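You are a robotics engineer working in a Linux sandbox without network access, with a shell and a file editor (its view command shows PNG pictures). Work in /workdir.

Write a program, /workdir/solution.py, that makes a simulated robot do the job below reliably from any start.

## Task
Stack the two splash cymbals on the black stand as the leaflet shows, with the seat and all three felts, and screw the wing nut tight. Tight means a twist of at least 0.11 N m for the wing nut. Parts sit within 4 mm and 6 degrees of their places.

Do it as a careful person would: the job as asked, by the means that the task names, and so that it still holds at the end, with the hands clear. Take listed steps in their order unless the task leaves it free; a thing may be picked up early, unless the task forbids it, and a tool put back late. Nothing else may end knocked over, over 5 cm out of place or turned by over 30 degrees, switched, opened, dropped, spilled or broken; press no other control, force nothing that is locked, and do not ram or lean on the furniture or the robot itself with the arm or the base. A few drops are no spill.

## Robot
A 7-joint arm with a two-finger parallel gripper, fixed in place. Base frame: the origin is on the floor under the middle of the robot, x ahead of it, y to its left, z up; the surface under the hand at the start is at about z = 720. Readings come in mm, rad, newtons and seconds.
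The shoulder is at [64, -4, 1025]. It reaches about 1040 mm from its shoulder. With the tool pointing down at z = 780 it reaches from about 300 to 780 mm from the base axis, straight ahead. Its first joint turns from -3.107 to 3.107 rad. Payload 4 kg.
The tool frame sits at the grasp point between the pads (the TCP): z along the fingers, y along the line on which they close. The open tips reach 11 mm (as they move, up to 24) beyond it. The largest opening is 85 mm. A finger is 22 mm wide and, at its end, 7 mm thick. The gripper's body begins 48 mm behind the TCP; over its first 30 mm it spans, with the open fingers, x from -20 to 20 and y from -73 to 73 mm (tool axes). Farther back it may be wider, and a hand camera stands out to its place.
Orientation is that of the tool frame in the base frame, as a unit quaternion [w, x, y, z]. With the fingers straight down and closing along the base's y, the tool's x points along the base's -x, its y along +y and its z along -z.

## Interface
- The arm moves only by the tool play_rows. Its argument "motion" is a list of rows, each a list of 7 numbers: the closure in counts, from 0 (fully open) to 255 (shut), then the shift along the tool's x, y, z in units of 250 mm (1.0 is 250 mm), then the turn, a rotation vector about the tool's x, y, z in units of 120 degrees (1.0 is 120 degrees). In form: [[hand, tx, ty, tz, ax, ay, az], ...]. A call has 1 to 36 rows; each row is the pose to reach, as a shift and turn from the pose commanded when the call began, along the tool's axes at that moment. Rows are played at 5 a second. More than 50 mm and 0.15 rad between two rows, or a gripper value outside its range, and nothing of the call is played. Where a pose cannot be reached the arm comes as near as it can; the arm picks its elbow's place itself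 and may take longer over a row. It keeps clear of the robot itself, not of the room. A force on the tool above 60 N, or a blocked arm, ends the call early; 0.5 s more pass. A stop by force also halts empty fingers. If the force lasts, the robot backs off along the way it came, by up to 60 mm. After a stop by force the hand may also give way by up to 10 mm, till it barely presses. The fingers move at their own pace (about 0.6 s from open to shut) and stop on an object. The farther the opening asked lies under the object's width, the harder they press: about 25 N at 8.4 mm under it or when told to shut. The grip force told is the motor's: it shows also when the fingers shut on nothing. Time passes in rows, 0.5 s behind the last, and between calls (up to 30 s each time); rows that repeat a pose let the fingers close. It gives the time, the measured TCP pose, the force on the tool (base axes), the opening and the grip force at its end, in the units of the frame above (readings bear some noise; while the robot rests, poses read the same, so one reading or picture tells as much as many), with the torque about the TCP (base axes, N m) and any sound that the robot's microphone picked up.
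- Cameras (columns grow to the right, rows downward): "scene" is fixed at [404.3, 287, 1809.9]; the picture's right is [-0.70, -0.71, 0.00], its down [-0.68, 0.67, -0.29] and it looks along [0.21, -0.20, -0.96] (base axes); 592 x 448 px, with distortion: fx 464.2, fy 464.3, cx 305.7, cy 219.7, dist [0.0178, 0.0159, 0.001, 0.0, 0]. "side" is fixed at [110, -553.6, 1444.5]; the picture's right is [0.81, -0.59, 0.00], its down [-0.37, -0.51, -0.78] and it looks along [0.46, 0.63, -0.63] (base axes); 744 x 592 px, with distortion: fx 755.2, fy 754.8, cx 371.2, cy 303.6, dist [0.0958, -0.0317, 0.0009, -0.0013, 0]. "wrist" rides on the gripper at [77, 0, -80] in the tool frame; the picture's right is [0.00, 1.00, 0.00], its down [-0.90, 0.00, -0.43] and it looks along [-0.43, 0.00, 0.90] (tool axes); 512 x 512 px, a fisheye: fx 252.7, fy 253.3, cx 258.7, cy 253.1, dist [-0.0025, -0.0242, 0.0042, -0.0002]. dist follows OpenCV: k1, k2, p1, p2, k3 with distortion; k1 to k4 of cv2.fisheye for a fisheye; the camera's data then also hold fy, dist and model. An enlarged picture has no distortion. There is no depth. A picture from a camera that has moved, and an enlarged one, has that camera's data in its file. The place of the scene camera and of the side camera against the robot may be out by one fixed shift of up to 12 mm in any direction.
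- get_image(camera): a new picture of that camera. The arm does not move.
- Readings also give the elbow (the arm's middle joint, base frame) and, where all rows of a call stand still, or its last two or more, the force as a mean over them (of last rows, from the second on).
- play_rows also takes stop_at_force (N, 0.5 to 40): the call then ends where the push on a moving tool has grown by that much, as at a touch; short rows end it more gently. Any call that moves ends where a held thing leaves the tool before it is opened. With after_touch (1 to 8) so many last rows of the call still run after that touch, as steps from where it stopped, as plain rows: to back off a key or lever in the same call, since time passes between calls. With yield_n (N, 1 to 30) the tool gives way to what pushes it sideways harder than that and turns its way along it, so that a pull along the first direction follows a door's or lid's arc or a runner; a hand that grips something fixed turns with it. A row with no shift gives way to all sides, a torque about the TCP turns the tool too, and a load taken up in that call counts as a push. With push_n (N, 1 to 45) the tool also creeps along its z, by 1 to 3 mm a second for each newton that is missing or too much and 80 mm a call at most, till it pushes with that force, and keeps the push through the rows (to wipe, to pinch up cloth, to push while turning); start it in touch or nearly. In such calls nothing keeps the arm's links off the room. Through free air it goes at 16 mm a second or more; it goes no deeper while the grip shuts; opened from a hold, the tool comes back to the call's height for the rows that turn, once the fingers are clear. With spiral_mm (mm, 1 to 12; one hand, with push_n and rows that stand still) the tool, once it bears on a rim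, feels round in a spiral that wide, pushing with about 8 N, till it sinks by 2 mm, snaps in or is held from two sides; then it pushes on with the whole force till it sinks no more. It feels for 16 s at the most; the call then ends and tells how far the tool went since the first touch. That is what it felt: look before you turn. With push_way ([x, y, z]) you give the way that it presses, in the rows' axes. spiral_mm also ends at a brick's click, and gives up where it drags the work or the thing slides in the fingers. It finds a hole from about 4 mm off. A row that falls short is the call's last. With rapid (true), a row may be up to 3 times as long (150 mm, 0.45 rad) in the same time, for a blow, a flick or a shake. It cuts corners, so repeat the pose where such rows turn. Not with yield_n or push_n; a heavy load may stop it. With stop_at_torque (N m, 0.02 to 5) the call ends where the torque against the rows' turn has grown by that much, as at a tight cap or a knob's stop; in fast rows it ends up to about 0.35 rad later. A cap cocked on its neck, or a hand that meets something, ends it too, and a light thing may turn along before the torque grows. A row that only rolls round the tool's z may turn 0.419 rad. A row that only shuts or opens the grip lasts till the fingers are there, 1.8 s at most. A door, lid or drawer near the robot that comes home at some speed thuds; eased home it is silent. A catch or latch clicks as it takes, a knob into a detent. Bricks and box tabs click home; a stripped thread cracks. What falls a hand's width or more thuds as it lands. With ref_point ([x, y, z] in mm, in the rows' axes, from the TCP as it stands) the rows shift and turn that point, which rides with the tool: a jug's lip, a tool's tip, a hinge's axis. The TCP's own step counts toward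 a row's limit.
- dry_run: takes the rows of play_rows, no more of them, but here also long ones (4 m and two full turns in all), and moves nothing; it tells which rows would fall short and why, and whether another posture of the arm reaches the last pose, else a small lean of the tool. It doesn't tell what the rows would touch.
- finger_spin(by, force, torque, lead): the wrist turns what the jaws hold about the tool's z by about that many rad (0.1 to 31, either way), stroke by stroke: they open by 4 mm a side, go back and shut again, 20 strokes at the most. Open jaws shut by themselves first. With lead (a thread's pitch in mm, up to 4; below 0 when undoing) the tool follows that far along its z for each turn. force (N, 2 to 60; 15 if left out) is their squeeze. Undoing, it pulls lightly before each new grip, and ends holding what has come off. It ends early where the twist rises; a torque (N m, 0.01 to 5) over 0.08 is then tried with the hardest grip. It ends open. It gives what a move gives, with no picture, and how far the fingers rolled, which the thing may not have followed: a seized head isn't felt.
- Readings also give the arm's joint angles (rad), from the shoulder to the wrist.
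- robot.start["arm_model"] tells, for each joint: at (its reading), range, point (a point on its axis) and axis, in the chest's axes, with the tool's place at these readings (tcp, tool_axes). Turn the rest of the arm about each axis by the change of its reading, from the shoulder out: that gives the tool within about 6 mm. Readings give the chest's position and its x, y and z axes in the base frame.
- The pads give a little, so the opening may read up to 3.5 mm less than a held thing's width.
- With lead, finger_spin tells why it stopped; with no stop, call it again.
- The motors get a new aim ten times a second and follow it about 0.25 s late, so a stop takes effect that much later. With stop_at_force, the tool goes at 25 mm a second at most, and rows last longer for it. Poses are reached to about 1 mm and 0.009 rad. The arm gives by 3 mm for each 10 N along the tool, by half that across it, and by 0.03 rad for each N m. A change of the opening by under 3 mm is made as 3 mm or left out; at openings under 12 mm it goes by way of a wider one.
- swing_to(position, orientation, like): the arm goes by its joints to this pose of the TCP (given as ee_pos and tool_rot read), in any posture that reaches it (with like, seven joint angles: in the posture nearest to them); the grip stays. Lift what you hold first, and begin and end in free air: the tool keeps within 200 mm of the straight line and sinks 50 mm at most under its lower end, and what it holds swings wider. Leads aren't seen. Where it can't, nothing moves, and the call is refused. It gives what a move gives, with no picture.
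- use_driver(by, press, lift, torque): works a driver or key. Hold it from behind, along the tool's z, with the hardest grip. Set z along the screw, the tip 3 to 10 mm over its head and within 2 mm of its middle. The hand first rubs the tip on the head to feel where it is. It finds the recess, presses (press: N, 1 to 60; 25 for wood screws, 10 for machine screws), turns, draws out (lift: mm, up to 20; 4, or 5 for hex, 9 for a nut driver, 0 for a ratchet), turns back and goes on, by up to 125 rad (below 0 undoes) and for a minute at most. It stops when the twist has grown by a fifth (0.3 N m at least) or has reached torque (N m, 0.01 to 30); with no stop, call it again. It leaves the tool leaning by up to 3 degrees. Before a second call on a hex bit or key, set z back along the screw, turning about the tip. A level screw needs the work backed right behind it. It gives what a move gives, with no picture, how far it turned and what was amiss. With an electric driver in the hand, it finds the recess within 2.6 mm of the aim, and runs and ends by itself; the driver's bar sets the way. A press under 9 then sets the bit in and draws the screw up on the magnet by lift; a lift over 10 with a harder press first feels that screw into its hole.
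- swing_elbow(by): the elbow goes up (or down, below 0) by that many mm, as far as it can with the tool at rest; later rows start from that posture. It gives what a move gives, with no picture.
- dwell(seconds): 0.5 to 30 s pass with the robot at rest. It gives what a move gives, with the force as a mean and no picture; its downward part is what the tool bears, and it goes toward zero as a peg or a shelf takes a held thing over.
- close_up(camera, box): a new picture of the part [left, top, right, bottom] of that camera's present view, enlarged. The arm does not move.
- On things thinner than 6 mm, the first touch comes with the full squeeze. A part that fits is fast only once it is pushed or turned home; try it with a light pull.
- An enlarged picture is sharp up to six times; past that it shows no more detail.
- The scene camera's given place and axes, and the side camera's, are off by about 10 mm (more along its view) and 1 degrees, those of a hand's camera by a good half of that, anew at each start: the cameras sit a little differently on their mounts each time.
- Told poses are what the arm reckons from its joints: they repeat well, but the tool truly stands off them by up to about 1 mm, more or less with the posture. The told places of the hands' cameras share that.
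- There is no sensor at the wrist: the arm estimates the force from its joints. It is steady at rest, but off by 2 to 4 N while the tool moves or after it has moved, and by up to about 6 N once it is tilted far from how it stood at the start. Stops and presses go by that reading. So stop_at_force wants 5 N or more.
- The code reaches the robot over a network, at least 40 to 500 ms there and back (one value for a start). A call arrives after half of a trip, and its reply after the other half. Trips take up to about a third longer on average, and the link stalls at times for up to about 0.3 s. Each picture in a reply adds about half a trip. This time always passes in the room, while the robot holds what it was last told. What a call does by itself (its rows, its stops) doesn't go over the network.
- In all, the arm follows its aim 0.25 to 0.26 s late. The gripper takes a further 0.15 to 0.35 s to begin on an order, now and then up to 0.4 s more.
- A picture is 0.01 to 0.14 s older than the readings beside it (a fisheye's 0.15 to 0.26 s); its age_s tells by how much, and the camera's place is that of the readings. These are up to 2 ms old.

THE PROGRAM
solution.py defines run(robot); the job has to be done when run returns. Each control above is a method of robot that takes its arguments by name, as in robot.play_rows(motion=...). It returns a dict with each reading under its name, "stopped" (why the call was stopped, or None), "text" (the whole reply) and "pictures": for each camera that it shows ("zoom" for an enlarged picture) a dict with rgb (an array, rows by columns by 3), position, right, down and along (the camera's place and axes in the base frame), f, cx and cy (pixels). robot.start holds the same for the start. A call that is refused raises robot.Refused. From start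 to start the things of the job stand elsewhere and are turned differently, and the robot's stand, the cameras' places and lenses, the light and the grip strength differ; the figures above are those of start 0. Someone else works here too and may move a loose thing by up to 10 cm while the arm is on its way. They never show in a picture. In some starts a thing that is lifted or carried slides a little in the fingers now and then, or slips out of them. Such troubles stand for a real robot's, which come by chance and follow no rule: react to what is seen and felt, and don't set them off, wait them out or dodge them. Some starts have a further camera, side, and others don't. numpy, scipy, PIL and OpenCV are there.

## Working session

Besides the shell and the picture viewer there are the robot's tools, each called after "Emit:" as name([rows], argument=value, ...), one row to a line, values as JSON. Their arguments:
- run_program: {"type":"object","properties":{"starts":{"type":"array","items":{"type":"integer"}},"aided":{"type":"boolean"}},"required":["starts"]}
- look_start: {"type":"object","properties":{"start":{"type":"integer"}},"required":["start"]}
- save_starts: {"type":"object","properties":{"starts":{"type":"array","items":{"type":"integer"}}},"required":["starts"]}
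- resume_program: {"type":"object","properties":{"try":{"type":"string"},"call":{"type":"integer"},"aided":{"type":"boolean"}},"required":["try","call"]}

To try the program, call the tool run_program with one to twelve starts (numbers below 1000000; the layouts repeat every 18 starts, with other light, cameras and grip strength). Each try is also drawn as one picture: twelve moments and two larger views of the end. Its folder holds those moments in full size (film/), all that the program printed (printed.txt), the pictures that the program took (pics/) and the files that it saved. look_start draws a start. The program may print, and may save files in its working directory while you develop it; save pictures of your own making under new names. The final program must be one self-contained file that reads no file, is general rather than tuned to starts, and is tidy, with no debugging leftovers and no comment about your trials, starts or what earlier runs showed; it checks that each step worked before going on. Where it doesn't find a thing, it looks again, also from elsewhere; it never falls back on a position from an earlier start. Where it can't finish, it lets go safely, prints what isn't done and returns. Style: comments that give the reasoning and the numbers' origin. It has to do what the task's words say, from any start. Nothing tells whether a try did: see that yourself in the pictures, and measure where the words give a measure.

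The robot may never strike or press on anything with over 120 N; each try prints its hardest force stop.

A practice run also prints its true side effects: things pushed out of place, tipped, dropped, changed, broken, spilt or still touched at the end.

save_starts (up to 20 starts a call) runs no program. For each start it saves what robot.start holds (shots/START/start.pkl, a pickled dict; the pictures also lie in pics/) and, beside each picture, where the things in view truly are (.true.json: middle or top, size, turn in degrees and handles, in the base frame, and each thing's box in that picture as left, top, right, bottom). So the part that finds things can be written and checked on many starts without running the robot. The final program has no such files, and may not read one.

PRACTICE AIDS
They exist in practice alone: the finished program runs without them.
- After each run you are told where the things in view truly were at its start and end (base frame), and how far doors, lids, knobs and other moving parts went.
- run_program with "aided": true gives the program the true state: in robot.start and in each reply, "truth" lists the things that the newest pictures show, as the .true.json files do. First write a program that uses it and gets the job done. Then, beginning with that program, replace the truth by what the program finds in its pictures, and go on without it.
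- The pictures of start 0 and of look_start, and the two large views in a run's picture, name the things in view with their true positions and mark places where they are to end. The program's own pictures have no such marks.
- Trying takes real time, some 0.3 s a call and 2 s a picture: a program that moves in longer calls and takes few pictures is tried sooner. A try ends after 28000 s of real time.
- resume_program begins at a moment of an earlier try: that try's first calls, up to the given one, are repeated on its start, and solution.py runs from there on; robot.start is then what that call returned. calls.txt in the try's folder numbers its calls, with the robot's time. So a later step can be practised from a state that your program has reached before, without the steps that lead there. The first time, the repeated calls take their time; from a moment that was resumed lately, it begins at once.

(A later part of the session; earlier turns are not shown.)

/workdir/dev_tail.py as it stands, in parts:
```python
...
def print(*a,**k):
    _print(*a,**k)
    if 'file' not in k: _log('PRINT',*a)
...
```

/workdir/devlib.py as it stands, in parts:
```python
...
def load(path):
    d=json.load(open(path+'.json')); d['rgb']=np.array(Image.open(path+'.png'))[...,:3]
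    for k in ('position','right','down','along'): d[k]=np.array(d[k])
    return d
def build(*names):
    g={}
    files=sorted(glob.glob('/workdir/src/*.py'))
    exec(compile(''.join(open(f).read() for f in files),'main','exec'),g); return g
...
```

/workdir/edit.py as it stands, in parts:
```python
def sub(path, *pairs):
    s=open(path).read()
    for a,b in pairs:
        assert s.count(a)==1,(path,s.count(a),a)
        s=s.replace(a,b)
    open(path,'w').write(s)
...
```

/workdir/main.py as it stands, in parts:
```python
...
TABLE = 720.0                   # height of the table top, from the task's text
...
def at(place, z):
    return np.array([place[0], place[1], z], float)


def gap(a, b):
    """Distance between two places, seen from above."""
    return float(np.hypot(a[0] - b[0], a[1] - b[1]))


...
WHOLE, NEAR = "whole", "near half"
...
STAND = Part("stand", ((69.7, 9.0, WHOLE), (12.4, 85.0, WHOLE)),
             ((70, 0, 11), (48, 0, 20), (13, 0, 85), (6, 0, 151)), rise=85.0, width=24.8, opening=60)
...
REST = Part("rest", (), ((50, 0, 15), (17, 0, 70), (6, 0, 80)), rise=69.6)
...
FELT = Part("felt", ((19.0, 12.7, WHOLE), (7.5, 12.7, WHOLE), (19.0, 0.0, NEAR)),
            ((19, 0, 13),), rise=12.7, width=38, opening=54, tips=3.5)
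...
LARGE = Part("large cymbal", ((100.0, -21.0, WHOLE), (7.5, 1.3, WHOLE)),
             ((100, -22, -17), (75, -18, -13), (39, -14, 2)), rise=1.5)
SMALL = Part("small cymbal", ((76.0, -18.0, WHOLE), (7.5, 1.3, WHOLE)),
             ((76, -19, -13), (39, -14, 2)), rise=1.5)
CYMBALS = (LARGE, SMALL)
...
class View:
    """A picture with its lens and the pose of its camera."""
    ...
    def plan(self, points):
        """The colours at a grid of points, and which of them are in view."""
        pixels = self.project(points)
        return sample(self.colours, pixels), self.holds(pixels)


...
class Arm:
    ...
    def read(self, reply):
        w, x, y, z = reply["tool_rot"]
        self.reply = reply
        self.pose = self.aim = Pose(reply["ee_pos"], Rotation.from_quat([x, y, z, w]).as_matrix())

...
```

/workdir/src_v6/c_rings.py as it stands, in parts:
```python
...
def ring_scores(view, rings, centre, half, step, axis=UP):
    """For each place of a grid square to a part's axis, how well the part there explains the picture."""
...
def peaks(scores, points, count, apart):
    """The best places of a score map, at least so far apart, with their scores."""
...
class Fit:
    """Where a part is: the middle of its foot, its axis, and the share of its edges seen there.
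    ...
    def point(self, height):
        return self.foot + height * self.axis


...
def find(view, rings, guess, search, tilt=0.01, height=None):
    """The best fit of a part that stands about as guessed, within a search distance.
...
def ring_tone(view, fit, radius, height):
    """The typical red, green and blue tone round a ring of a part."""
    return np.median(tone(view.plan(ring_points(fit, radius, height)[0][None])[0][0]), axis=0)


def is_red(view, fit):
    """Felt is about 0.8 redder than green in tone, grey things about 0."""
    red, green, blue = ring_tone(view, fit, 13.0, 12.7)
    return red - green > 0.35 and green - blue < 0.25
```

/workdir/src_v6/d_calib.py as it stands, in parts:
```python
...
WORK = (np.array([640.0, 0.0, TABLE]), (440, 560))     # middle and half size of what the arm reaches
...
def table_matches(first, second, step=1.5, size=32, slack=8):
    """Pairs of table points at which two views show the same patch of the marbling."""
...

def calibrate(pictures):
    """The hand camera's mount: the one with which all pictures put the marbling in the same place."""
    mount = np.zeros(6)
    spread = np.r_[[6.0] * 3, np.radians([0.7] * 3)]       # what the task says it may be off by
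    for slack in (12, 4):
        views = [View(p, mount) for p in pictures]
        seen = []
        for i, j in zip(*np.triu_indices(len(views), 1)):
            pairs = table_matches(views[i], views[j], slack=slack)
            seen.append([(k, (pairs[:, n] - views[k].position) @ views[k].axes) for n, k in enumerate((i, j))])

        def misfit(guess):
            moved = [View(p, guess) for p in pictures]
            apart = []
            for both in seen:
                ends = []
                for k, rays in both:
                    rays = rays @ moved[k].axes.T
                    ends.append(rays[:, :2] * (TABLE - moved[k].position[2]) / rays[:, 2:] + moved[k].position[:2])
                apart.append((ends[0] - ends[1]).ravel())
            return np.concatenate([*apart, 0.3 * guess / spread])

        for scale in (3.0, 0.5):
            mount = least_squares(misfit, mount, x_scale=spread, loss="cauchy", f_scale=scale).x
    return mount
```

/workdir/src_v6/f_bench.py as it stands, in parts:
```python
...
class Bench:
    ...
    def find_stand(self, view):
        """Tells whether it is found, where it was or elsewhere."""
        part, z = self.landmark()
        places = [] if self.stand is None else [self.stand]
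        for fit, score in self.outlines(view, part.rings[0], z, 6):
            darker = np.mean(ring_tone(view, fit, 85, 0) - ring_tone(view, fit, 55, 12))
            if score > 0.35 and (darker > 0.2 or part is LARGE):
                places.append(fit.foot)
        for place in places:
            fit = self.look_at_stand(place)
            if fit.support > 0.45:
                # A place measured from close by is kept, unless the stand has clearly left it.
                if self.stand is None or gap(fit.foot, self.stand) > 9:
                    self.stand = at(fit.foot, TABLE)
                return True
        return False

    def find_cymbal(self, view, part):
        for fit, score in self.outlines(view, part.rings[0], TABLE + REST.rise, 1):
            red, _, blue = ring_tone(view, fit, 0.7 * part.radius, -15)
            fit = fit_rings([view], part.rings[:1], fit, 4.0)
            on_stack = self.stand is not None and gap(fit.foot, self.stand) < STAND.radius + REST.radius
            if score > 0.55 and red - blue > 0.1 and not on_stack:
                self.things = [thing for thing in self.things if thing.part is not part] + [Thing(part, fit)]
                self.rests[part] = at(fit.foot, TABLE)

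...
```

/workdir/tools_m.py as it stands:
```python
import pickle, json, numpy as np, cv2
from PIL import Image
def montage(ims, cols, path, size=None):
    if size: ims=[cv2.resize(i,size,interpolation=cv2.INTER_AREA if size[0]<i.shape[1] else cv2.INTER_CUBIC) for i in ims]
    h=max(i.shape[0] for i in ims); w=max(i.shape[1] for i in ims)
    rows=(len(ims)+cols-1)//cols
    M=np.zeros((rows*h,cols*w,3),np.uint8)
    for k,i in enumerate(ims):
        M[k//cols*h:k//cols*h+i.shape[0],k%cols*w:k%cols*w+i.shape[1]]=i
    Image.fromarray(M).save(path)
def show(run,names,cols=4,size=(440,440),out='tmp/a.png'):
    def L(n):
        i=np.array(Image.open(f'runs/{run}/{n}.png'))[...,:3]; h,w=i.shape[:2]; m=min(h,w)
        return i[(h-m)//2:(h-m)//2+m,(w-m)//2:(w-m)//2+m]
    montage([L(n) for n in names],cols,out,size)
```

Emit:
run_program(starts=[126,127,128,129,130,131,132,133,134,135,136,137])

```text
start 126: the program ran to its end; ended at 692 s after 328 calls; force stops 0; side effects: none; picture: runs/036_start126/film.png
truly, at the start (base frame, mm): cymbal stand middle [690.0, 80.0, 795.0], turned -91.0 degrees; cymbal seat middle [670.0, 208.0, 743.0], turned -92.0 degrees; cymbal felt middle [495.0, -203.0, 726.0], turned 57.0 degrees; large splash cymbal middle [677.0, 344.0, 780.0], turned -65.0 degrees; cymbal felt middle [743.0, -56.0, 726.0], turned 140.0 degrees; small splash cymbal middle [714.0, -256.0, 781.0], turned -92.0 degrees; cymbal felt middle [561.0, -40.0, 726.0], turned -74.0 degrees; wing nut middle [633.0, -94.0, 732.0], turned -151.0 degrees; cymbal rest middle [677.0, 344.0, 760.0], turned -65.0 degrees
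truly, at the end (base frame, mm): cymbal stand middle [691.0, 80.0, 795.0], turned -91.0 degrees; cymbal seat middle [691.0, 80.0, 828.0], turned -150.0 degrees; cymbal felt middle [691.0, 80.0, 819.0], turned 103.0 degrees; large splash cymbal middle [691.0, 80.0, 815.0], turned -65.0 degrees; cymbal felt middle [692.0, 80.0, 847.0], turned -143.0 degrees; small splash cymbal middle [691.0, 80.0, 831.0], turned -92.0 degrees; cymbal felt middle [691.0, 80.0, 833.0], turned -63.0 degrees; wing nut middle [691.0, 80.0, 866.0], turned 41.0 degrees
The stack is complete and the wing nut is tight.

start 127: the program ran to its end; ended at 612 s after 354 calls; force stops 0; side effects: none; picture: runs/036_start127/film.png
truly, at the start (base frame, mm): cymbal stand middle [686.0, -6.0, 795.0], turned -91.0 degrees; cymbal seat middle [842.0, -46.0, 743.0], turned -98.0 degrees; cymbal felt middle [629.0, 109.0, 726.0], turned -11.0 degrees; large splash cymbal middle [608.0, 271.0, 780.0], turned -79.0 degrees; cymbal felt middle [475.0, 0.0, 726.0], turned -177.0 degrees; small splash cymbal middle [765.0, -236.0, 781.0], turned -70.0 degrees; cymbal felt middle [484.0, 90.0, 726.0], turned 114.0 degrees; wing nut middle [618.0, -318.0, 732.0], turned -57.0 degrees; cymbal rest middle [608.0, 271.0, 760.0], turned -79.0 degrees
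truly, at the end (base frame, mm): cymbal stand middle [686.0, -6.0, 795.0], turned -91.0 degrees; cymbal seat middle [686.0, -6.0, 828.0], turned -101.0 degrees; cymbal felt middle [686.0, -6.0, 847.0], turned -22.0 degrees; large splash cymbal middle [687.0, -6.0, 815.0], turned -85.0 degrees; cymbal felt middle [685.0, -6.0, 819.0], turned -171.0 degrees; small splash cymbal middle [686.0, -6.0, 831.0], turned -40.0 degrees; cymbal felt middle [686.0, -6.0, 833.0], turned 113.0 degrees; wing nut middle [686.0, -6.0, 866.0], turned 167.0 degrees
With the felt: stopped in row 4: the held thing left the tool; the commanded pose is now the measured one.  Looking again.
The stack is complete and the wing nut is tight.

start 128: the program ran to its end; ended at 521 s after 321 calls; force stops 0; side effects: none; picture: runs/036_start128/film.png
truly, at the start (base frame, mm): cymbal stand middle [599.0, -30.0, 795.0], turned 130.0 degrees; cymbal seat middle [450.0, 62.0, 743.0], turned 169.0 degrees; cymbal felt middle [468.0, -171.0, 726.0], turned 17.0 degrees; large splash cymbal middle [586.0, 341.0, 780.0], turned -67.0 degrees; cymbal felt middle [595.0, -181.0, 726.0], turned 98.0 degrees; small splash cymbal middle [628.0, -275.0, 781.0], turned -90.0 degrees; cymbal felt middle [629.0, 200.0, 726.0], turned -172.0 degrees; wing nut middle [444.0, -98.0, 732.0], turned -23.0 degrees; cymbal rest middle [628.0, -275.0, 760.0], turned -90.0 degrees
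truly, at the end (base frame, mm): cymbal stand middle [643.0, 31.0, 796.0], turned 130.0 degrees; cymbal seat middle [643.0, 31.0, 828.0], turned -161.0 degrees; cymbal felt middle [468.0, -171.0, 726.0], turned 17.0 degrees; large splash cymbal middle [586.0, 341.0, 780.0], turned -67.0 degrees; cymbal felt middle [595.0, -181.0, 726.0], turned 98.0 degrees; small splash cymbal middle [628.0, -275.0, 781.0], turned -90.0 degrees; cymbal felt middle [629.0, 200.0, 726.0], turned -172.0 degrees; wing nut middle [444.0, -98.0, 732.0], turned -23.0 degrees
With the seat: the seat has moved.  Looking again.
With the seat: the seat has moved.  Looking again.
With the seat: the seat has moved.  Looking again.
With the seat: it is not in its place.  Looking again.
With the seat: no seat is in sight and in reach.  Looking again.
With the seat: no seat is in sight and in reach.  Looking again.
With the felt: the felt has moved.  Looking again.
With the felt: the felt is no longer where it was.  Looking again.
With the felt: the felt has moved.  Looking again.
With the felt: the felt is no longer where it was.  Looking again.
With the felt: the felt has moved.  Looking again.
With the felt: the felt is no longer where it was.  Looking again.
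With the felt: the felt is no longer where it was.  Looking again.
With the felt: the felt is no longer where it was.  Looking again.
With the felt: the felt is no longer where it was.  Looking again.
With the felt: the felt has moved.  Looking again.
With the felt: the felt has moved.  Looking again.
With the felt: the felt is no longer where it was.  Looking again.
With the felt: the felt is no longer where it was.  Looking again.
With the felt: the felt is no longer where it was.  Looking again.
With the felt: the felt is no longer where it was.  Looking again.
Stopped: the felt could not be put on.  Not in place: felt, large cymbal, felt, small cymbal, felt, wing nut.  The wing nut is not tight.

start 129: the program ran to its end; ended at 648 s after 361 calls; force stops 0; side effects: none; picture: runs/036_start129/film.png
truly, at the start (base frame, mm): cymbal stand middle [651.0, -36.0, 795.0], turned 41.0 degrees; cymbal seat middle [441.0, 173.0, 743.0], turned 175.0 degrees; cymbal felt middle [601.0, 115.0, 726.0], turned -105.0 degrees; large splash cymbal middle [544.0, 279.0, 780.0], turned -93.0 degrees; cymbal felt middle [486.0, -22.0, 726.0], turned -144.0 degrees; small splash cymbal middle [496.0, -301.0, 781.0], turned -72.0 degrees; cymbal felt middle [627.0, -220.0, 726.0], turned -175.0 degrees; wing nut middle [388.0, -60.0, 732.0], turned 84.0 degrees; cymbal rest middle [496.0, -301.0, 760.0], turned -72.0 degrees
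truly, at the end (base frame, mm): cymbal stand middle [651.0, -36.0, 795.0], turned 41.0 degrees; cymbal seat middle [650.0, -36.0, 828.0], turned 156.0 degrees; cymbal felt middle [650.0, -36.0, 833.0], turned -2.0 degrees; large splash cymbal middle [651.0, -36.0, 815.0], turned -108.0 degrees; cymbal felt middle [651.0, -37.0, 819.0], turned -139.0 degrees; small splash cymbal middle [651.0, -36.0, 831.0], turned -62.0 degrees; cymbal felt middle [651.0, -36.0, 848.0], turned -132.0 degrees; wing nut middle [651.0, -36.0, 867.0], turned 83.0 degrees; cymbal rest middle [544.0, 279.0, 760.0], turned -93.0 degrees
With the felt: the felt is no longer where it was.  Looking again.
The stack is complete and the wing nut is tight.

start 130: the program ran to its end; ended at 665 s after 349 calls; force stops 0; side effects: none; picture: runs/036_start130/film.png
truly, at the start (base frame, mm): cymbal stand middle [681.0, -7.0, 795.0], turned -95.0 degrees; cymbal seat middle [761.0, 128.0, 743.0], turned 107.0 degrees; cymbal felt middle [848.0, -40.0, 726.0], turned 19.0 degrees; large splash cymbal middle [717.0, 258.0, 780.0], turned -116.0 degrees; cymbal felt middle [545.0, 9.0, 726.0], turned -102.0 degrees; small splash cymbal middle [587.0, -208.0, 781.0], turned -96.0 degrees; cymbal felt middle [573.0, 208.0, 726.0], turned -6.0 degrees; wing nut middle [689.0, 141.0, 732.0], turned 153.0 degrees; cymbal rest middle [717.0, 258.0, 760.0], turned -116.0 degrees
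truly, at the end (base frame, mm): cymbal stand middle [680.0, -8.0, 795.0], turned -98.0 degrees; cymbal seat middle [681.0, -8.0, 828.0], turned 58.0 degrees; cymbal felt middle [681.0, -7.0, 819.0], turned 41.0 degrees; large splash cymbal middle [680.0, -7.0, 815.0], turned -118.0 degrees; cymbal felt middle [681.0, -8.0, 833.0], turned 99.0 degrees; small splash cymbal middle [680.0, -9.0, 831.0], turned -99.0 degrees; cymbal felt middle [681.0, -7.0, 848.0], turned -24.0 degrees; wing nut middle [680.0, -8.0, 867.0], turned 165.0 degrees; cymbal rest middle [587.0, -208.0, 760.0], turned -96.0 degrees
The stack is complete and the wing nut is tight.

start 131: the program ran to its end; ended at 656 s after 370 calls; force stops 0; side effects: none; picture: runs/036_start131/film.png
truly, at the start (base frame, mm): cymbal stand middle [713.0, -32.0, 795.0], turned 106.0 degrees; cymbal seat middle [858.0, -122.0, 743.0], turned -100.0 degrees; cymbal felt middle [715.0, -161.0, 726.0], turned 95.0 degrees; large splash cymbal middle [732.0, 275.0, 780.0], turned -100.0 degrees; cymbal felt middle [534.0, -222.0, 726.0], turned 152.0 degrees; small splash cymbal middle [793.0, -330.0, 781.0], turned -101.0 degrees; cymbal felt middle [561.0, 18.0, 726.0], turned 112.0 degrees; wing nut middle [647.0, -217.0, 732.0], turned 53.0 degrees; cymbal rest middle [732.0, 275.0, 760.0], turned -100.0 degrees
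truly, at the end (base frame, mm): cymbal stand middle [714.0, -32.0, 795.0], turned 107.0 degrees; cymbal seat middle [714.0, -33.0, 828.0], turned 51.0 degrees; cymbal felt middle [714.0, -33.0, 847.0], turned 96.0 degrees; large splash cymbal middle [714.0, -32.0, 815.0], turned -101.0 degrees; cymbal felt middle [714.0, -32.0, 819.0], turned -167.0 degrees; small splash cymbal middle [714.0, -32.0, 831.0], turned -102.0 degrees; cymbal felt middle [714.0, -32.0, 833.0], turned 114.0 degrees; wing nut middle [714.0, -32.0, 866.0], turned 159.0 degrees
With the small cymbal: it is not in its place.  Looking again.
With the small cymbal: the small cymbal is not on its rest.  Looking again.
The stack is complete and the wing nut is tight.

start 132: the program ran to its end; ended at 600 s after 275 calls; force stops 0; side effects: none; picture: runs/036_start132/film.png
truly, at the start (base frame, mm): cymbal stand middle [642.0, 75.0, 795.0], turned -103.0 degrees; cymbal seat middle [476.0, 37.0, 743.0], turned 171.0 degrees; cymbal felt middle [414.0, -95.0, 726.0], turned -23.0 degrees; large splash cymbal middle [630.0, 398.0, 780.0], turned -126.0 degrees; cymbal felt middle [479.0, -98.0, 726.0], turned -3.0 degrees; small splash cymbal middle [700.0, -224.0, 781.0], turned -78.0 degrees; cymbal felt middle [576.0, 242.0, 726.0], turned -25.0 degrees; wing nut middle [642.0, -99.0, 732.0], turned 129.0 degrees; cymbal rest middle [700.0, -224.0, 760.0], turned -78.0 degrees
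truly, at the end (base frame, mm): cymbal stand middle [643.0, 75.0, 795.0], turned -103.0 degrees; cymbal seat middle [643.0, 75.0, 828.0], turned 169.0 degrees; cymbal felt middle [642.0, 75.0, 819.0], turned -7.0 degrees; large splash cymbal middle [643.0, 75.0, 815.0], turned -131.0 degrees; cymbal felt middle [643.0, 75.0, 833.0], turned 8.0 degrees; small splash cymbal middle [643.0, 75.0, 831.0], turned -77.0 degrees; cymbal felt middle [643.0, 75.0, 848.0], turned -75.0 degrees; wing nut middle [643.0, 75.0, 867.0], turned 149.0 degrees
The stack is complete and the wing nut is tight.

start 133: the program ran to its end; ended at 729 s after 351 calls; force stops 0; side effects: none; picture: runs/036_start133/film.png
truly, at the start (base frame, mm): cymbal stand middle [721.0, 21.0, 795.0], turned -75.0 degrees; cymbal seat middle [532.0, 287.0, 743.0], turned 95.0 degrees; cymbal felt middle [654.0, -151.0, 726.0], turned 170.0 degrees; large splash cymbal middle [666.0, 321.0, 780.0], turned -111.0 degrees; cymbal felt middle [738.0, -150.0, 726.0], turned -6.0 degrees; small splash cymbal middle [841.0, -268.0, 781.0], turned -89.0 degrees; cymbal felt middle [737.0, 193.0, 726.0], turned -162.0 degrees; wing nut middle [891.0, 19.0, 732.0], turned 173.0 degrees
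truly, at the end (base frame, mm): cymbal stand middle [722.0, 21.0, 795.0], turned -75.0 degrees; cymbal seat middle [722.0, 21.0, 828.0], turned 68.0 degrees; cymbal felt middle [721.0, 21.0, 819.0], turned 175.0 degrees; large splash cymbal middle [722.0, 22.0, 815.0], turned -111.0 degrees; cymbal felt middle [722.0, 21.0, 847.0], turned -12.0 degrees; small splash cymbal middle [721.0, 20.0, 831.0], turned -91.0 degrees; cymbal felt middle [722.0, 21.0, 833.0], turned -167.0 degrees; wing nut middle [722.0, 21.0, 866.0], turned 55.0 degrees
The stack is complete and the wing nut is tight.

start 134: the program ran to its end; ended at 786 s after 392 calls; force stops 0; side effects: none; picture: runs/036_start134/film.png
truly, at the start (base frame, mm): cymbal stand middle [633.0, 9.0, 795.0], turned -93.0 degrees; cymbal seat middle [468.0, -88.0, 743.0], turned 169.0 degrees; cymbal felt middle [604.0, 246.0, 726.0], turned 46.0 degrees; large splash cymbal middle [498.0, 246.0, 780.0], turned -72.0 degrees; cymbal felt middle [782.0, -108.0, 726.0], turned -118.0 degrees; small splash cymbal middle [570.0, -287.0, 781.0], turned -92.0 degrees; cymbal felt middle [675.0, -133.0, 726.0], turned 83.0 degrees; wing nut middle [333.0, -193.0, 732.0], turned 66.0 degrees; cymbal rest middle [498.0, 246.0, 760.0], turned -72.0 degrees
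truly, at the end (base frame, mm): cymbal stand middle [633.0, 9.0, 795.0], turned -93.0 degrees; cymbal seat middle [632.0, 8.0, 828.0], turned 179.0 degrees; cymbal felt middle [632.0, 8.0, 833.0], turned 37.0 degrees; large splash cymbal middle [632.0, 9.0, 815.0], turned -86.0 degrees; cymbal felt middle [632.0, 8.0, 848.0], turned -123.0 degrees; small splash cymbal middle [632.0, 7.0, 831.0], turned -82.0 degrees; cymbal felt middle [631.0, 8.0, 819.0], turned 76.0 degrees; wing nut middle [633.0, 9.0, 867.0], turned 97.0 degrees; cymbal rest middle [498.0, 246.0, 760.0], turned -72.0 degrees
The stack is complete and the wing nut is tight.

start 135: the program ran to its end; ended at 752 s after 381 calls; force stops 0; side effects: none; picture: runs/036_start135/film.png
truly, at the start (base frame, mm): cymbal stand middle [711.0, 27.0, 795.0], turned -98.0 degrees; cymbal seat middle [455.0, 236.0, 743.0], turned 101.0 degrees; cymbal felt middle [564.0, 67.0, 726.0], turned -95.0 degrees; large splash cymbal middle [517.0, 408.0, 780.0], turned -97.0 degrees; cymbal felt middle [555.0, -39.0, 726.0], turned 130.0 degrees; small splash cymbal middle [548.0, -189.0, 781.0], turned -81.0 degrees; cymbal felt middle [469.0, 30.0, 726.0], turned 131.0 degrees; wing nut middle [378.0, -103.0, 732.0], turned 129.0 degrees; cymbal rest middle [517.0, 408.0, 760.0], turned -97.0 degrees; cymbal rest middle [548.0, -189.0, 760.0], turned -81.0 degrees; leaflet middle [782.0, 345.0, 853.0], turned -84.0 degrees
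truly, at the end (base frame, mm): cymbal stand middle [712.0, 27.0, 795.0], turned -98.0 degrees; cymbal seat middle [712.0, 27.0, 828.0], turned 69.0 degrees; cymbal felt middle [712.0, 27.0, 847.0], turned 71.0 degrees; large splash cymbal middle [711.0, 28.0, 815.0], turned -111.0 degrees; cymbal felt middle [712.0, 27.0, 833.0], turned 100.0 degrees; small splash cymbal middle [712.0, 27.0, 831.0], turned -82.0 degrees; cymbal felt middle [711.0, 27.0, 819.0], turned 140.0 degrees; wing nut middle [712.0, 27.0, 866.0], turned -2.0 degrees; cymbal rest middle [548.0, -189.0, 760.0], turned -81.0 degrees
With the felt: the felt is no longer where it was.  Looking again.
With the wing nut: the held thing left the tool; the commanded pose is now the measured one.  Looking again.
With the wing nut: the wing nut is not to be seen on the rod.  Looking again.
The stack is complete and the wing nut is tight.

start 136: the program ran to its end; ended at 644 s after 380 calls; force stops 0; side effects: none; picture: runs/036_start136/film.png
truly, at the start (base frame, mm): cymbal stand middle [689.0, -7.0, 795.0], turned 108.0 degrees; cymbal seat middle [718.0, 137.0, 743.0], turned -99.0 degrees; cymbal felt middle [464.0, -188.0, 726.0], turned 125.0 degrees; large splash cymbal middle [582.0, 310.0, 780.0], turned -97.0 degrees; cymbal felt middle [458.0, -53.0, 726.0], turned 167.0 degrees; small splash cymbal middle [751.0, -214.0, 781.0], turned -65.0 degrees; cymbal felt middle [632.0, -147.0, 726.0], turned -70.0 degrees; wing nut middle [511.0, 112.0, 732.0], turned -124.0 degrees; cymbal rest middle [582.0, 310.0, 760.0], turned -97.0 degrees
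truly, at the end (base frame, mm): cymbal stand middle [689.0, -7.0, 795.0], turned 108.0 degrees; cymbal seat middle [689.0, -8.0, 828.0], turned 108.0 degrees; cymbal felt middle [688.0, -8.0, 833.0], turned 161.0 degrees; large splash cymbal middle [689.0, -7.0, 815.0], turned -127.0 degrees; cymbal felt middle [689.0, -8.0, 819.0], turned 167.0 degrees; small splash cymbal middle [688.0, -9.0, 831.0], turned -64.0 degrees; cymbal felt middle [689.0, -8.0, 847.0], turned 4.0 degrees; wing nut middle [689.0, -7.0, 866.0], turned 32.0 degrees
With the wing nut: stopped in row 5: the held thing left the tool; the commanded pose is now the measured one.  Looking again.
The stack is complete and the wing nut is tight.

start 137: the program ran to its end; ended at 645 s after 353 calls; force stops 0; side effects: none; picture: runs/036_start137/film.png
truly, at the start (base frame, mm): cymbal stand middle [651.0, -36.0, 795.0], turned -97.0 degrees; cymbal seat middle [480.0, -145.0, 743.0], turned -117.0 degrees; cymbal felt middle [487.0, 35.0, 726.0], turned -144.0 degrees; large splash cymbal middle [620.0, 219.0, 780.0], turned -109.0 degrees; cymbal felt middle [835.0, -122.0, 726.0], turned 157.0 degrees; small splash cymbal middle [638.0, -361.0, 781.0], turned -101.0 degrees; cymbal felt middle [788.0, 81.0, 726.0], turned -139.0 degrees; wing nut middle [670.0, -194.0, 732.0], turned 111.0 degrees
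truly, at the end (base frame, mm): cymbal stand middle [652.0, -36.0, 795.0], turned -97.0 degrees; cymbal seat middle [652.0, -36.0, 828.0], turned -110.0 degrees; cymbal felt middle [651.0, -36.0, 819.0], turned -149.0 degrees; large splash cymbal middle [652.0, -36.0, 815.0], turned -113.0 degrees; cymbal felt middle [652.0, -36.0, 833.0], turned 40.0 degrees; small splash cymbal middle [652.0, -36.0, 831.0], turned -97.0 degrees; cymbal felt middle [653.0, -36.0, 848.0], turned 82.0 degrees; wing nut middle [652.0, -36.0, 867.0], turned 135.0 degrees; cymbal rest middle [620.0, 219.0, 760.0], turned -109.0 degrees
With the seat: the seat is no longer where it was.  Looking again.
The stack is complete and the wing nut is tight.
```

```bash
cd /workdir && cat > t21.py <<'E'
from devlib import *
g=build()
def pics(run,skip=0):
    fs=[f for f in sorted(glob.glob(f'runs/{run}/pics/*_wrist.png')) if '000_' not in f][skip:skip+3]
    return [load(f[:-4]) for f in fs]
def cal(run,skip=0):
    P=pics(run,skip)
    m=g['calibrate'](P)
    V=[g['View'](p,m) for p in P]
    n=[];r=[]
    for i,j in ((0,1),(0,2),(1,2)):
        q=g['table_matches'](V[i],V[j],slack=4); n.append(len(q)); r.append(np.median(np.linalg.norm(q[:,0]-q[:,1],axis=1)) if len(q) else -1)
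    print(run,m[:3],np.degrees(m[3:]),n,np.array(r))
    return P
if __name__=='__main__':
    for s in range(114,126): cal(f'035_start{s}')
    for s in range(126,138): cal(f'036_start{s}')
    P=pics('036_start128')
    Image.fromarray(np.hstack([p['rgb'] for p in P])).save('tmp/v.png')
E
python3 t21.py
```

```text
035_start114 [0.41 3.3  4.61] [-0.19  0.06 -0.33] [49, 30, 44] [0.73 0.83 0.74]
035_start115 [ 2.58  1.65 -0.65] [ 1.08  0.58 -0.56] [56, 42, 63] [0.99 1.91 1.36]
035_start116 [2.47 2.7  1.91] [-0.13  0.47 -0.34] [56, 43, 56] [0.91 0.93 0.74]
035_start117 [ 0.74 -1.85 14.16] [-0.07  0.    0.14] [45, 30, 49] [0.92 0.98 0.65]
035_start118 [-1.16  0.35  3.88] [ 0.16 -0.34 -0.12] [60, 24, 40] [0.91 0.84 0.85]
035_start119 [3.05 3.88 3.26] [-0.32 -0.39 -0.46] [45, 26, 45] [0.97 1.01 0.59]
035_start120 [-0.4   1.37  1.72] [ 0.42 -0.02 -0.49] [205, 175, 160] [0.58 0.65 0.39]
035_start121 [-5.92 -1.82  2.92] [0.46 0.17 0.29] [36, 30, 44] [0.47 0.47 0.48]
035_start122 [ 0.11  2.11 -1.43] [ 0.01 -0.47 -0.2 ] [145, 101, 118] [0.82 0.68 0.39]
035_start123 [-3.57  6.09 -2.89] [ 0.25 -0.49 -0.3 ] [138, 135, 93] [0.86 0.74 0.58]
035_start124 [ 2.33  0.08 -4.37] [-0.6   0.02 -0.06] [178, 150, 130] [0.79 0.77 0.54]
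035_start125 [-2.22 -0.1   2.08] [-0.18 -0.52  0.05] [120, 105, 104] [0.43 0.47 0.33]
036_start126 [ 0.52  1.36 -9.32] [-0.36  0.11  0.36] [239, 184, 147] [0.64 0.5  0.38]
036_start127 [-0.59  4.76 -9.84] [-0.17 -0.41 -0.48] [111, 64, 84] [0.7  0.64 0.54]
036_start128 [ 4.46 -1.82 -1.59] [-0.37 -0.65 -0.36] [4, 1, 1] [0.84 2.14 0.7 ]
036_start129 [ 6.01 -5.4  -0.18] [-0.24 -0.09  0.22] [115, 90, 106] [0.59 0.46 0.51]
036_start130 [-3.14  4.56 -6.48] [ 0.5   0.03 -0.25] [203, 140, 121] [0.54 0.58 0.45]
036_start131 [ 1.02  5.59 14.08] [-0.03 -0.29  0.11] [101, 107, 86] [0.92 0.6  0.59]
036_start132 [ 1.16 -2.59  6.52] [-0.27  0.33 -0.64] [122, 100, 80] [1.01 0.82 0.55]
036_start133 [-1.93  5.57 -6.16] [0.26 0.49 0.19] [2, 5, 15] [0.72 0.55 0.82]
036_start134 [ 0.91 -5.18 -1.46] [-0.07  0.46  0.24] [144, 118, 115] [0.61 0.58 0.45]
036_start135 [ 1.28 -3.53 -5.83] [-0.55  0.58 -0.32] [13, 10, 38] [1.01 2.58 1.54]
036_start136 [ 2.49  6.73 -0.75] [ 0.01 -0.3  -0.02] [126, 75, 99] [0.77 0.56 0.54]
036_start137 [ 4.36  1.56 -0.89] [-0.34 -0.14  0.05] [136, 89, 85] [0.82 0.64 0.61]
```

View /workdir/tmp/v.png

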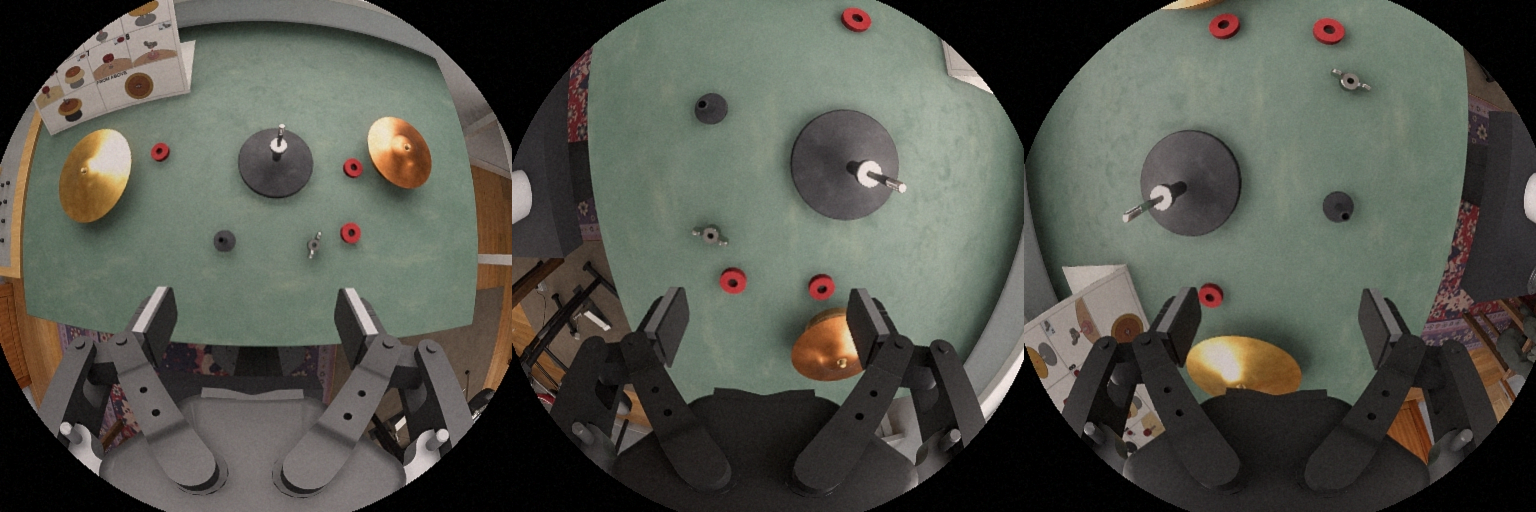

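```bash
cd /workdir && cat > t22.py <<'E'
from t21 import *
rows=[]
for run in ('036_start128','036_start133','036_start135','035_start121','036_start126'):
    P=pics(run); V=[g['View'](p) for p in P]
    points=g['grid'](g['WORK'][0],(360,400),1.5)
    r=[]
    for v in V[:2]:
        c,ins=v.plan(points); b=g['bare_table'](c,ins,1.5)
        be=cv2.erode(b.astype(np.uint8),g['disc'](4))
        light=np.log(c.sum(-1)+30); w=be.astype(np.float32)
        sm=[g['blur'](light*w,s)/(g['blur'](w,s)+1e-6) for s in (1.0,4.0)]
        gr=(sm[0]-sm[1])*w
        print(run,'bare %.2f eroded %.2f'%(b.sum()/ins.sum(),be.sum()/ins.sum()),'grain sd %.4f'%gr[be>0].std())
        r.append(np.where(be>0,np.clip(128+gr*6000,0,255),0).astype(np.uint8))
    rows.append(np.hstack(r))
Image.fromarray(np.vstack([rows[0],rows[-1]])).save('tmp/v.png')
E
python3 t22.py
```

```text
036_start128 bare 0.68 eroded 0.53 grain sd 0.0102
036_start128 bare 0.73 eroded 0.57 grain sd 0.0098
036_start133 bare 0.55 eroded 0.38 grain sd 0.0102
036_start133 bare 0.55 eroded 0.43 grain sd 0.0087
036_start135 bare 0.65 eroded 0.51 grain sd 0.0089
036_start135 bare 0.67 eroded 0.48 grain sd 0.0088
035_start121 bare 0.74 eroded 0.62 grain sd 0.0094
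035_start121 bare 0.71 eroded 0.56 grain sd 0.0093
036_start126 bare 0.68 eroded 0.58 grain sd 0.0071
036_start126 bare 0.69 eroded 0.60 grain sd 0.0071
```

View /workdir/tmp/v.png

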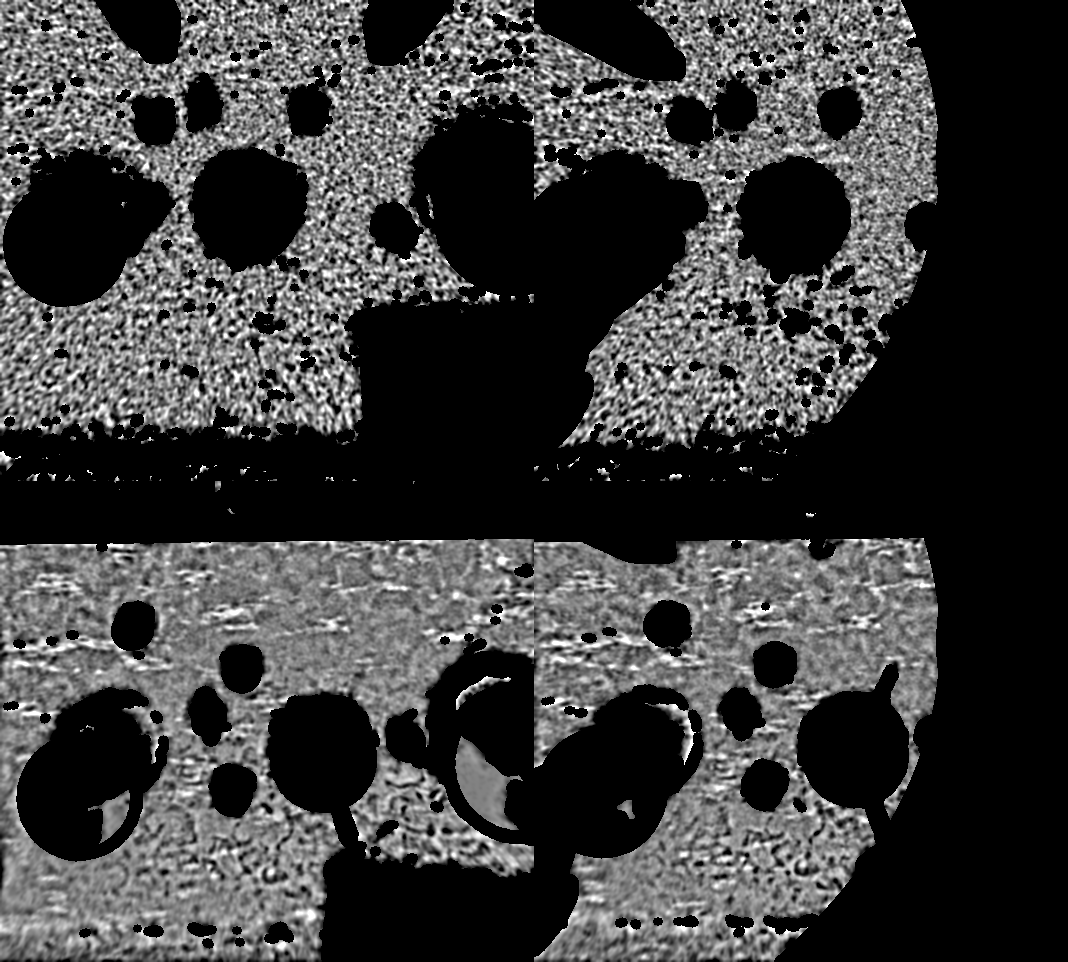

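```bash
cd /workdir && ls shots | tr '\n' ' '; ls shots/2 shots/2/pics; python3 - <<'E'
import json,glob
f=sorted(glob.glob('/workdir/shots/2/**/*.true.json',recursive=True))[0]; d=json.load(open(f)); print(f,str(d)[:700])
E
```

```text
0 1 10 11 12 13 14 15 16 17 2 3 4 5 6 7 8 9 shots/2:
pics
start.pkl

shots/2/pics:
000_scene.json
000_scene.png
000_scene.true.json
000_side.json
000_side.png
000_side.true.json
000_wrist.json
000_wrist.png
000_wrist.true.json
/workdir/shots/2/pics/000_scene.true.json {'time_s': 0.0, 'things': [{'name': 'cymbal stand', 'centre': [599.0, -30.0, 795.0], 'size': [140.0, 140.0, 151.0], 'yaw': 130.0, 'tilt': 0, 'foot_top_z': [720.0, 871.0], 'box': [215, 266, 276, 328]}, {'name': 'cymbal seat', 'centre': [450.0, 62.0, 743.0], 'size': [40.0, 40.0, 46.0], 'yaw': 169.0, 'tilt': 0, 'foot_top_z': [720.0, 766.0], 'box': [264, 219, 280, 226]}, {'name': 'cymbal felt', 'centre': [468.0, -171.0, 726.0], 'size': [38.0, 38.0, 13.0], 'yaw': 17.0, 'tilt': 0, 'foot_top_z': [720.0, 733.0], 'box': [168, 245, 185, 262]}, {'name': 'large splash cymbal', 'centre': [586.0, 341.0, 780.0], 'size': [200.0, 200.0, 23.0], 'yaw': -67.0, 'tilt': 0, 'foot_top_z': [768.0, 791.0], 'box': [35
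```

```bash
cd /workdir && python3 - <<'E'
import sys; sys.path.insert(0,'/workdir')
from edit import sub
sub('/workdir/src/c_rings.py',('''    return red - green > 0.35 and green - blue < 0.25
''','''    return red - green > 0.35 and green - blue < 0.25


def is_bronze(view, fit, part):
    red, _, blue = ring_tone(view, fit, 0.7 * part.radius, -15)
    return red - blue > 0.1


def is_dark(view, fit):
    """The stand's base is darker than the table round it."""
    return np.mean(ring_tone(view, fit, 85, 0) - ring_tone(view, fit, 55, 12)) > 0.2
'''))
sub('/workdir/src/f_bench.py',('''            darker = np.mean(ring_tone(view, fit, 85, 0) - ring_tone(view, fit, 55, 12))
            if score > 0.35 and (darker > 0.2 or part is LARGE):
''','''            if score > 0.35 and (part is LARGE or is_dark(view, fit)):
'''),('''            red, _, blue = ring_tone(view, fit, 0.7 * part.radius, -15)
''',''),('score > 0.55 and red - blue > 0.1 and not','score > 0.55 and is_bronze(view, fit, part) and not'))
s=open('/workdir/src/d_calib.py').read()
s=s[:s.index('def calibrate')]+'''def round_parts(view):
    """The felts, the stand's base and the cymbals that show clearly, as (part, middle of its upper rim)."""
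    for part, count, step in ((FELT, 4, 1.5), (STAND, 3, 3.0), (LARGE, 1, 3.0), (SMALL, 1, 3.0)):
        height = part.rings[0][1]
        rims = [(radius, 0, WHOLE) for radius, z, _ in part.rings if z == height]
        level = at(WORK[0], TABLE + height + REST.rise * (part in CYMBALS))
        for place, _ in peaks(*ring_scores(view, rims, level, WORK[1], step), count, part.radius):
            rim = find(view, rims, Fit(place), 4)
            fit = Fit(rim.point(-height))
            coloured = is_bronze(view, fit, part) if part in CYMBALS else is_dark(view, fit) if part is STAND \\
                else is_red(view, fit)
            if coloured and rim.support > 0.5:
                yield part, rim.foot


def calibrate(pictures):
    """The hand camera's mount: the one with which all pictures put things in the same places.
    The marbling covers the whole table, but drowns in a grainy picture; the round parts don't."""
    mount = np.zeros(6)
    spread = np.r_[[6.0] * 3, np.radians([0.7] * 3)]       # what the task says it may be off by
    for slack in (12, 4):
        views = [View(p, mount) for p in pictures]
        parts, seen = [list(round_parts(view)) for view in views], []
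        for i, j in zip(*np.triu_indices(len(views), 1)):
            same = [(a, b) for kind, a in parts[i] for other, b in parts[j] if kind is other and gap(a, b) < 3 * slack]
            # A part's middle is three times as sure as a patch's, and so counts nine times.
            pairs = np.concatenate([table_matches(views[i], views[j], slack=slack), np.reshape(same * 9, (-1, 2, 3))])
            seen.append([(k, (pairs[:, n] - views[k].position) @ views[k].axes, pairs[:, n, 2:])
                         for n, k in enumerate((i, j))])

        def misfit(guess):
            moved = [View(p, guess) for p in pictures]
            apart = []
            for both in seen:
                ends = []
                for k, rays, z in both:
                    rays = rays @ moved[k].axes.T
                    ends.append(rays[:, :2] * (z - moved[k].position[2]) / rays[:, 2:] + moved[k].position[:2])
                apart.append((ends[0] - ends[1]).ravel())
            return np.concatenate([*apart, 0.3 * guess / spread])

        for scale in (10.0, 3.0, 0.5):
            mount = least_squares(misfit, mount, x_scale=spread, loss="cauchy", f_scale=scale).x
    return mount
'''
open('/workdir/src/d_calib.py','w').write(s)
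E
cat > t23.py <<'E'
from devlib import *
from multiprocessing import Pool
from scipy.optimize import least_squares
import os,re
g=build(); old={}; exec(''.join(open(f).read() for f in sorted(glob.glob('src_v6/*.py'))),old)
def pics(run):
    fs=[f for f in sorted(glob.glob(f'runs/{run}/pics/*_wrist.png')) if '000_' not in f][:3]
    return [load(f[:-4]) for f in fs]
def truth(s):
    T={}
    for f in glob.glob(f'shots/{s%18}/pics/*.true.json'):
        for t in json.load(open(f))['things']: T[(t['name'],tuple(t['centre']))]=t
    return T
def errs(P,m,V0,marks):
    "error of each landmark against truth under mount m"
    out=[]
    for k,ray,z,t in marks:
        v=g['View'](P[k],m); r=v.axes@ray; out.append(v.position[:2]+r[:2]*(z-v.position[2])/r[2]-t)
    return np.array(out)
def job(run):
    s=int(run.split('start')[1]); P=pics(run); T=truth(s)
    t0=time.process_time(); new=g['calibrate'](P); dt=time.process_time()-t0
    o=old['calibrate'](P)
    tm=g['table_matches']; g['table_matches']=lambda *a,**k:np.zeros((0,2,3)); only=g['calibrate'](P); g['table_matches']=tm
    V=[g['View'](p,new) for p in P]; marks=[]; n=[]
    for k,v in enumerate(V):
        L=list(g['round_parts'](v)); n.append(len(L))
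        for part,p in L:
            c=[np.array(c[:2]) for nme,c in T if part.name.split()[0] in nme and np.hypot(*(p[:2]-c[:2]))<12]
            if c: marks.append((k,(p-v.position)@v.axes,p[2],c[0]))
    true=least_squares(lambda m:errs(P,m,V,marks).ravel(),new,x_scale=[6,6,6,.01,.01,.01],loss='cauchy',f_scale=1).x
    e=[np.sqrt((errs(P,m,V,marks)**2).sum(1).mean()) for m in (o,new,only,true)]
    return run,n,len(marks),o,new,only,true,e,dt
if __name__=='__main__':
    runs=[r for r in sorted(os.listdir('runs')) if r[:3] in sys.argv[1].split(',')]
    with Pool(2) as p: A=p.map(job,runs)
    pickle.dump(A,open('tmp/cal.pkl','wb'))
    for run,n,nm,o,new,only,true,e,dt in A:
        print(run[-3:],n,nm,'z old/new/parts/true %5.1f %5.1f %5.1f %5.1f'%(o[2],new[2],only[2],true[2]),'rms',np.array(e),'cpu %.1f'%dt)
E
OMP_NUM_THREADS=1 timeout 570 python3 t23.py 035,036
```

```text
114 [6, 4, 5] 15 z old/new/parts/true   4.6   6.4   7.6   4.4 rms [1.48 1.96 3.02 1.37] cpu 5.2
115 [6, 4, 5] 14 z old/new/parts/true  -0.6  -1.0  -4.0   4.2 rms [4.6  5.09 9.   1.99] cpu 5.2
116 [5, 4, 4] 13 z old/new/parts/true   1.9   3.3   3.3   2.2 rms [1.34 1.7  1.63 0.84] cpu 5.3
117 [4, 4, 4] 12 z old/new/parts/true  14.2  16.6  17.4  13.7 rms [2.77 3.18 4.24 2.69] cpu 4.9
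118 [4, 4, 3] 11 z old/new/parts/true   3.9   4.7   5.4   4.9 rms [2.99 2.76 4.58 2.63] cpu 5.0
119 [6, 5, 4] 15 z old/new/parts/true   3.3   4.3   4.6   3.4 rms [1.59 1.77 1.93 1.37] cpu 5.1
120 [5, 2, 4] 11 z old/new/parts/true   1.7   1.9   3.4   0.3 rms [3.82 3.82 4.43 1.47] cpu 5.3
121 [6, 5, 4] 15 z old/new/parts/true   2.9   3.8   2.7   4.4 rms [2.78 2.48 8.43 2.46] cpu 5.3
122 [6, 5, 5] 16 z old/new/parts/true  -1.4  -0.7   0.2  -0.6 rms [1.65 1.48 1.56 1.25] cpu 4.9
123 [7, 4, 3] 13 z old/new/parts/true  -2.9  -2.8   0.3  -2.5 rms [3.35 3.32 3.44 2.56] cpu 5.4
124 [5, 4, 5] 14 z old/new/parts/true  -4.4  -4.0  -2.9  -4.9 rms [2.23 2.19 2.95 1.75] cpu 5.3
125 [6, 5, 5] 16 z old/new/parts/true   2.1   2.6   2.8   1.2 rms [2.16 2.25 2.36 1.66] cpu 4.8
126 [6, 5, 5] 16 z old/new/parts/true  -9.3  -9.1  -8.9  -8.3 rms [2.53 2.47 2.51 1.93] cpu 4.7
127 [6, 6, 6] 16 z old/new/parts/true  -9.8  -9.5  -9.6  -8.6 rms [2.46 2.37 2.52 1.74] cpu 4.5
128 [6, 5, 5] 14 z old/new/parts/true  -1.6  -8.0  -9.7 -14.3 rms [9.86 4.75 3.87 2.51] cpu 4.6
129 [6, 5, 4] 15 z old/new/parts/true  -0.2  -0.4  -0.7  -1.6 rms [2.12 2.05 1.99 1.88] cpu 4.6
130 [6, 5, 5] 16 z old/new/parts/true  -6.5  -5.9  -4.0  -5.9 rms [1.6  1.48 2.09 1.44] cpu 4.6
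131 [7, 3, 2] 10 z old/new/parts/true  14.1  14.3  14.7  13.8 rms [1.62 1.57 1.48 1.58] cpu 4.5
132 [6, 4, 5] 15 z old/new/parts/true   6.5   7.4  11.9  11.6 rms [4.21 3.62 5.21 3.01] cpu 4.8
133 [5, 2, 4] 11 z old/new/parts/true  -6.2  -3.6  -3.6  -4.3 rms [2.57 2.55 2.43 1.8 ] cpu 5.1
134 [5, 4, 4] 13 z old/new/parts/true  -1.5  -1.1  -0.5  -2.1 rms [1.63 1.8  2.18 1.03] cpu 4.9
135 [6, 5, 5] 16 z old/new/parts/true  -5.8  -1.2   1.9  -1.6 rms [ 4.26  2.69 13.72  2.14] cpu 4.8
136 [7, 5, 5] 16 z old/new/parts/true  -0.8  -0.0  -0.1  -0.1 rms [1.88 1.74 1.83 1.63] cpu 4.9
137 [6, 5, 4] 15 z old/new/parts/true  -0.9   0.0   1.0   0.3 rms [2.2  1.92 2.08 1.74] cpu 4.9
```

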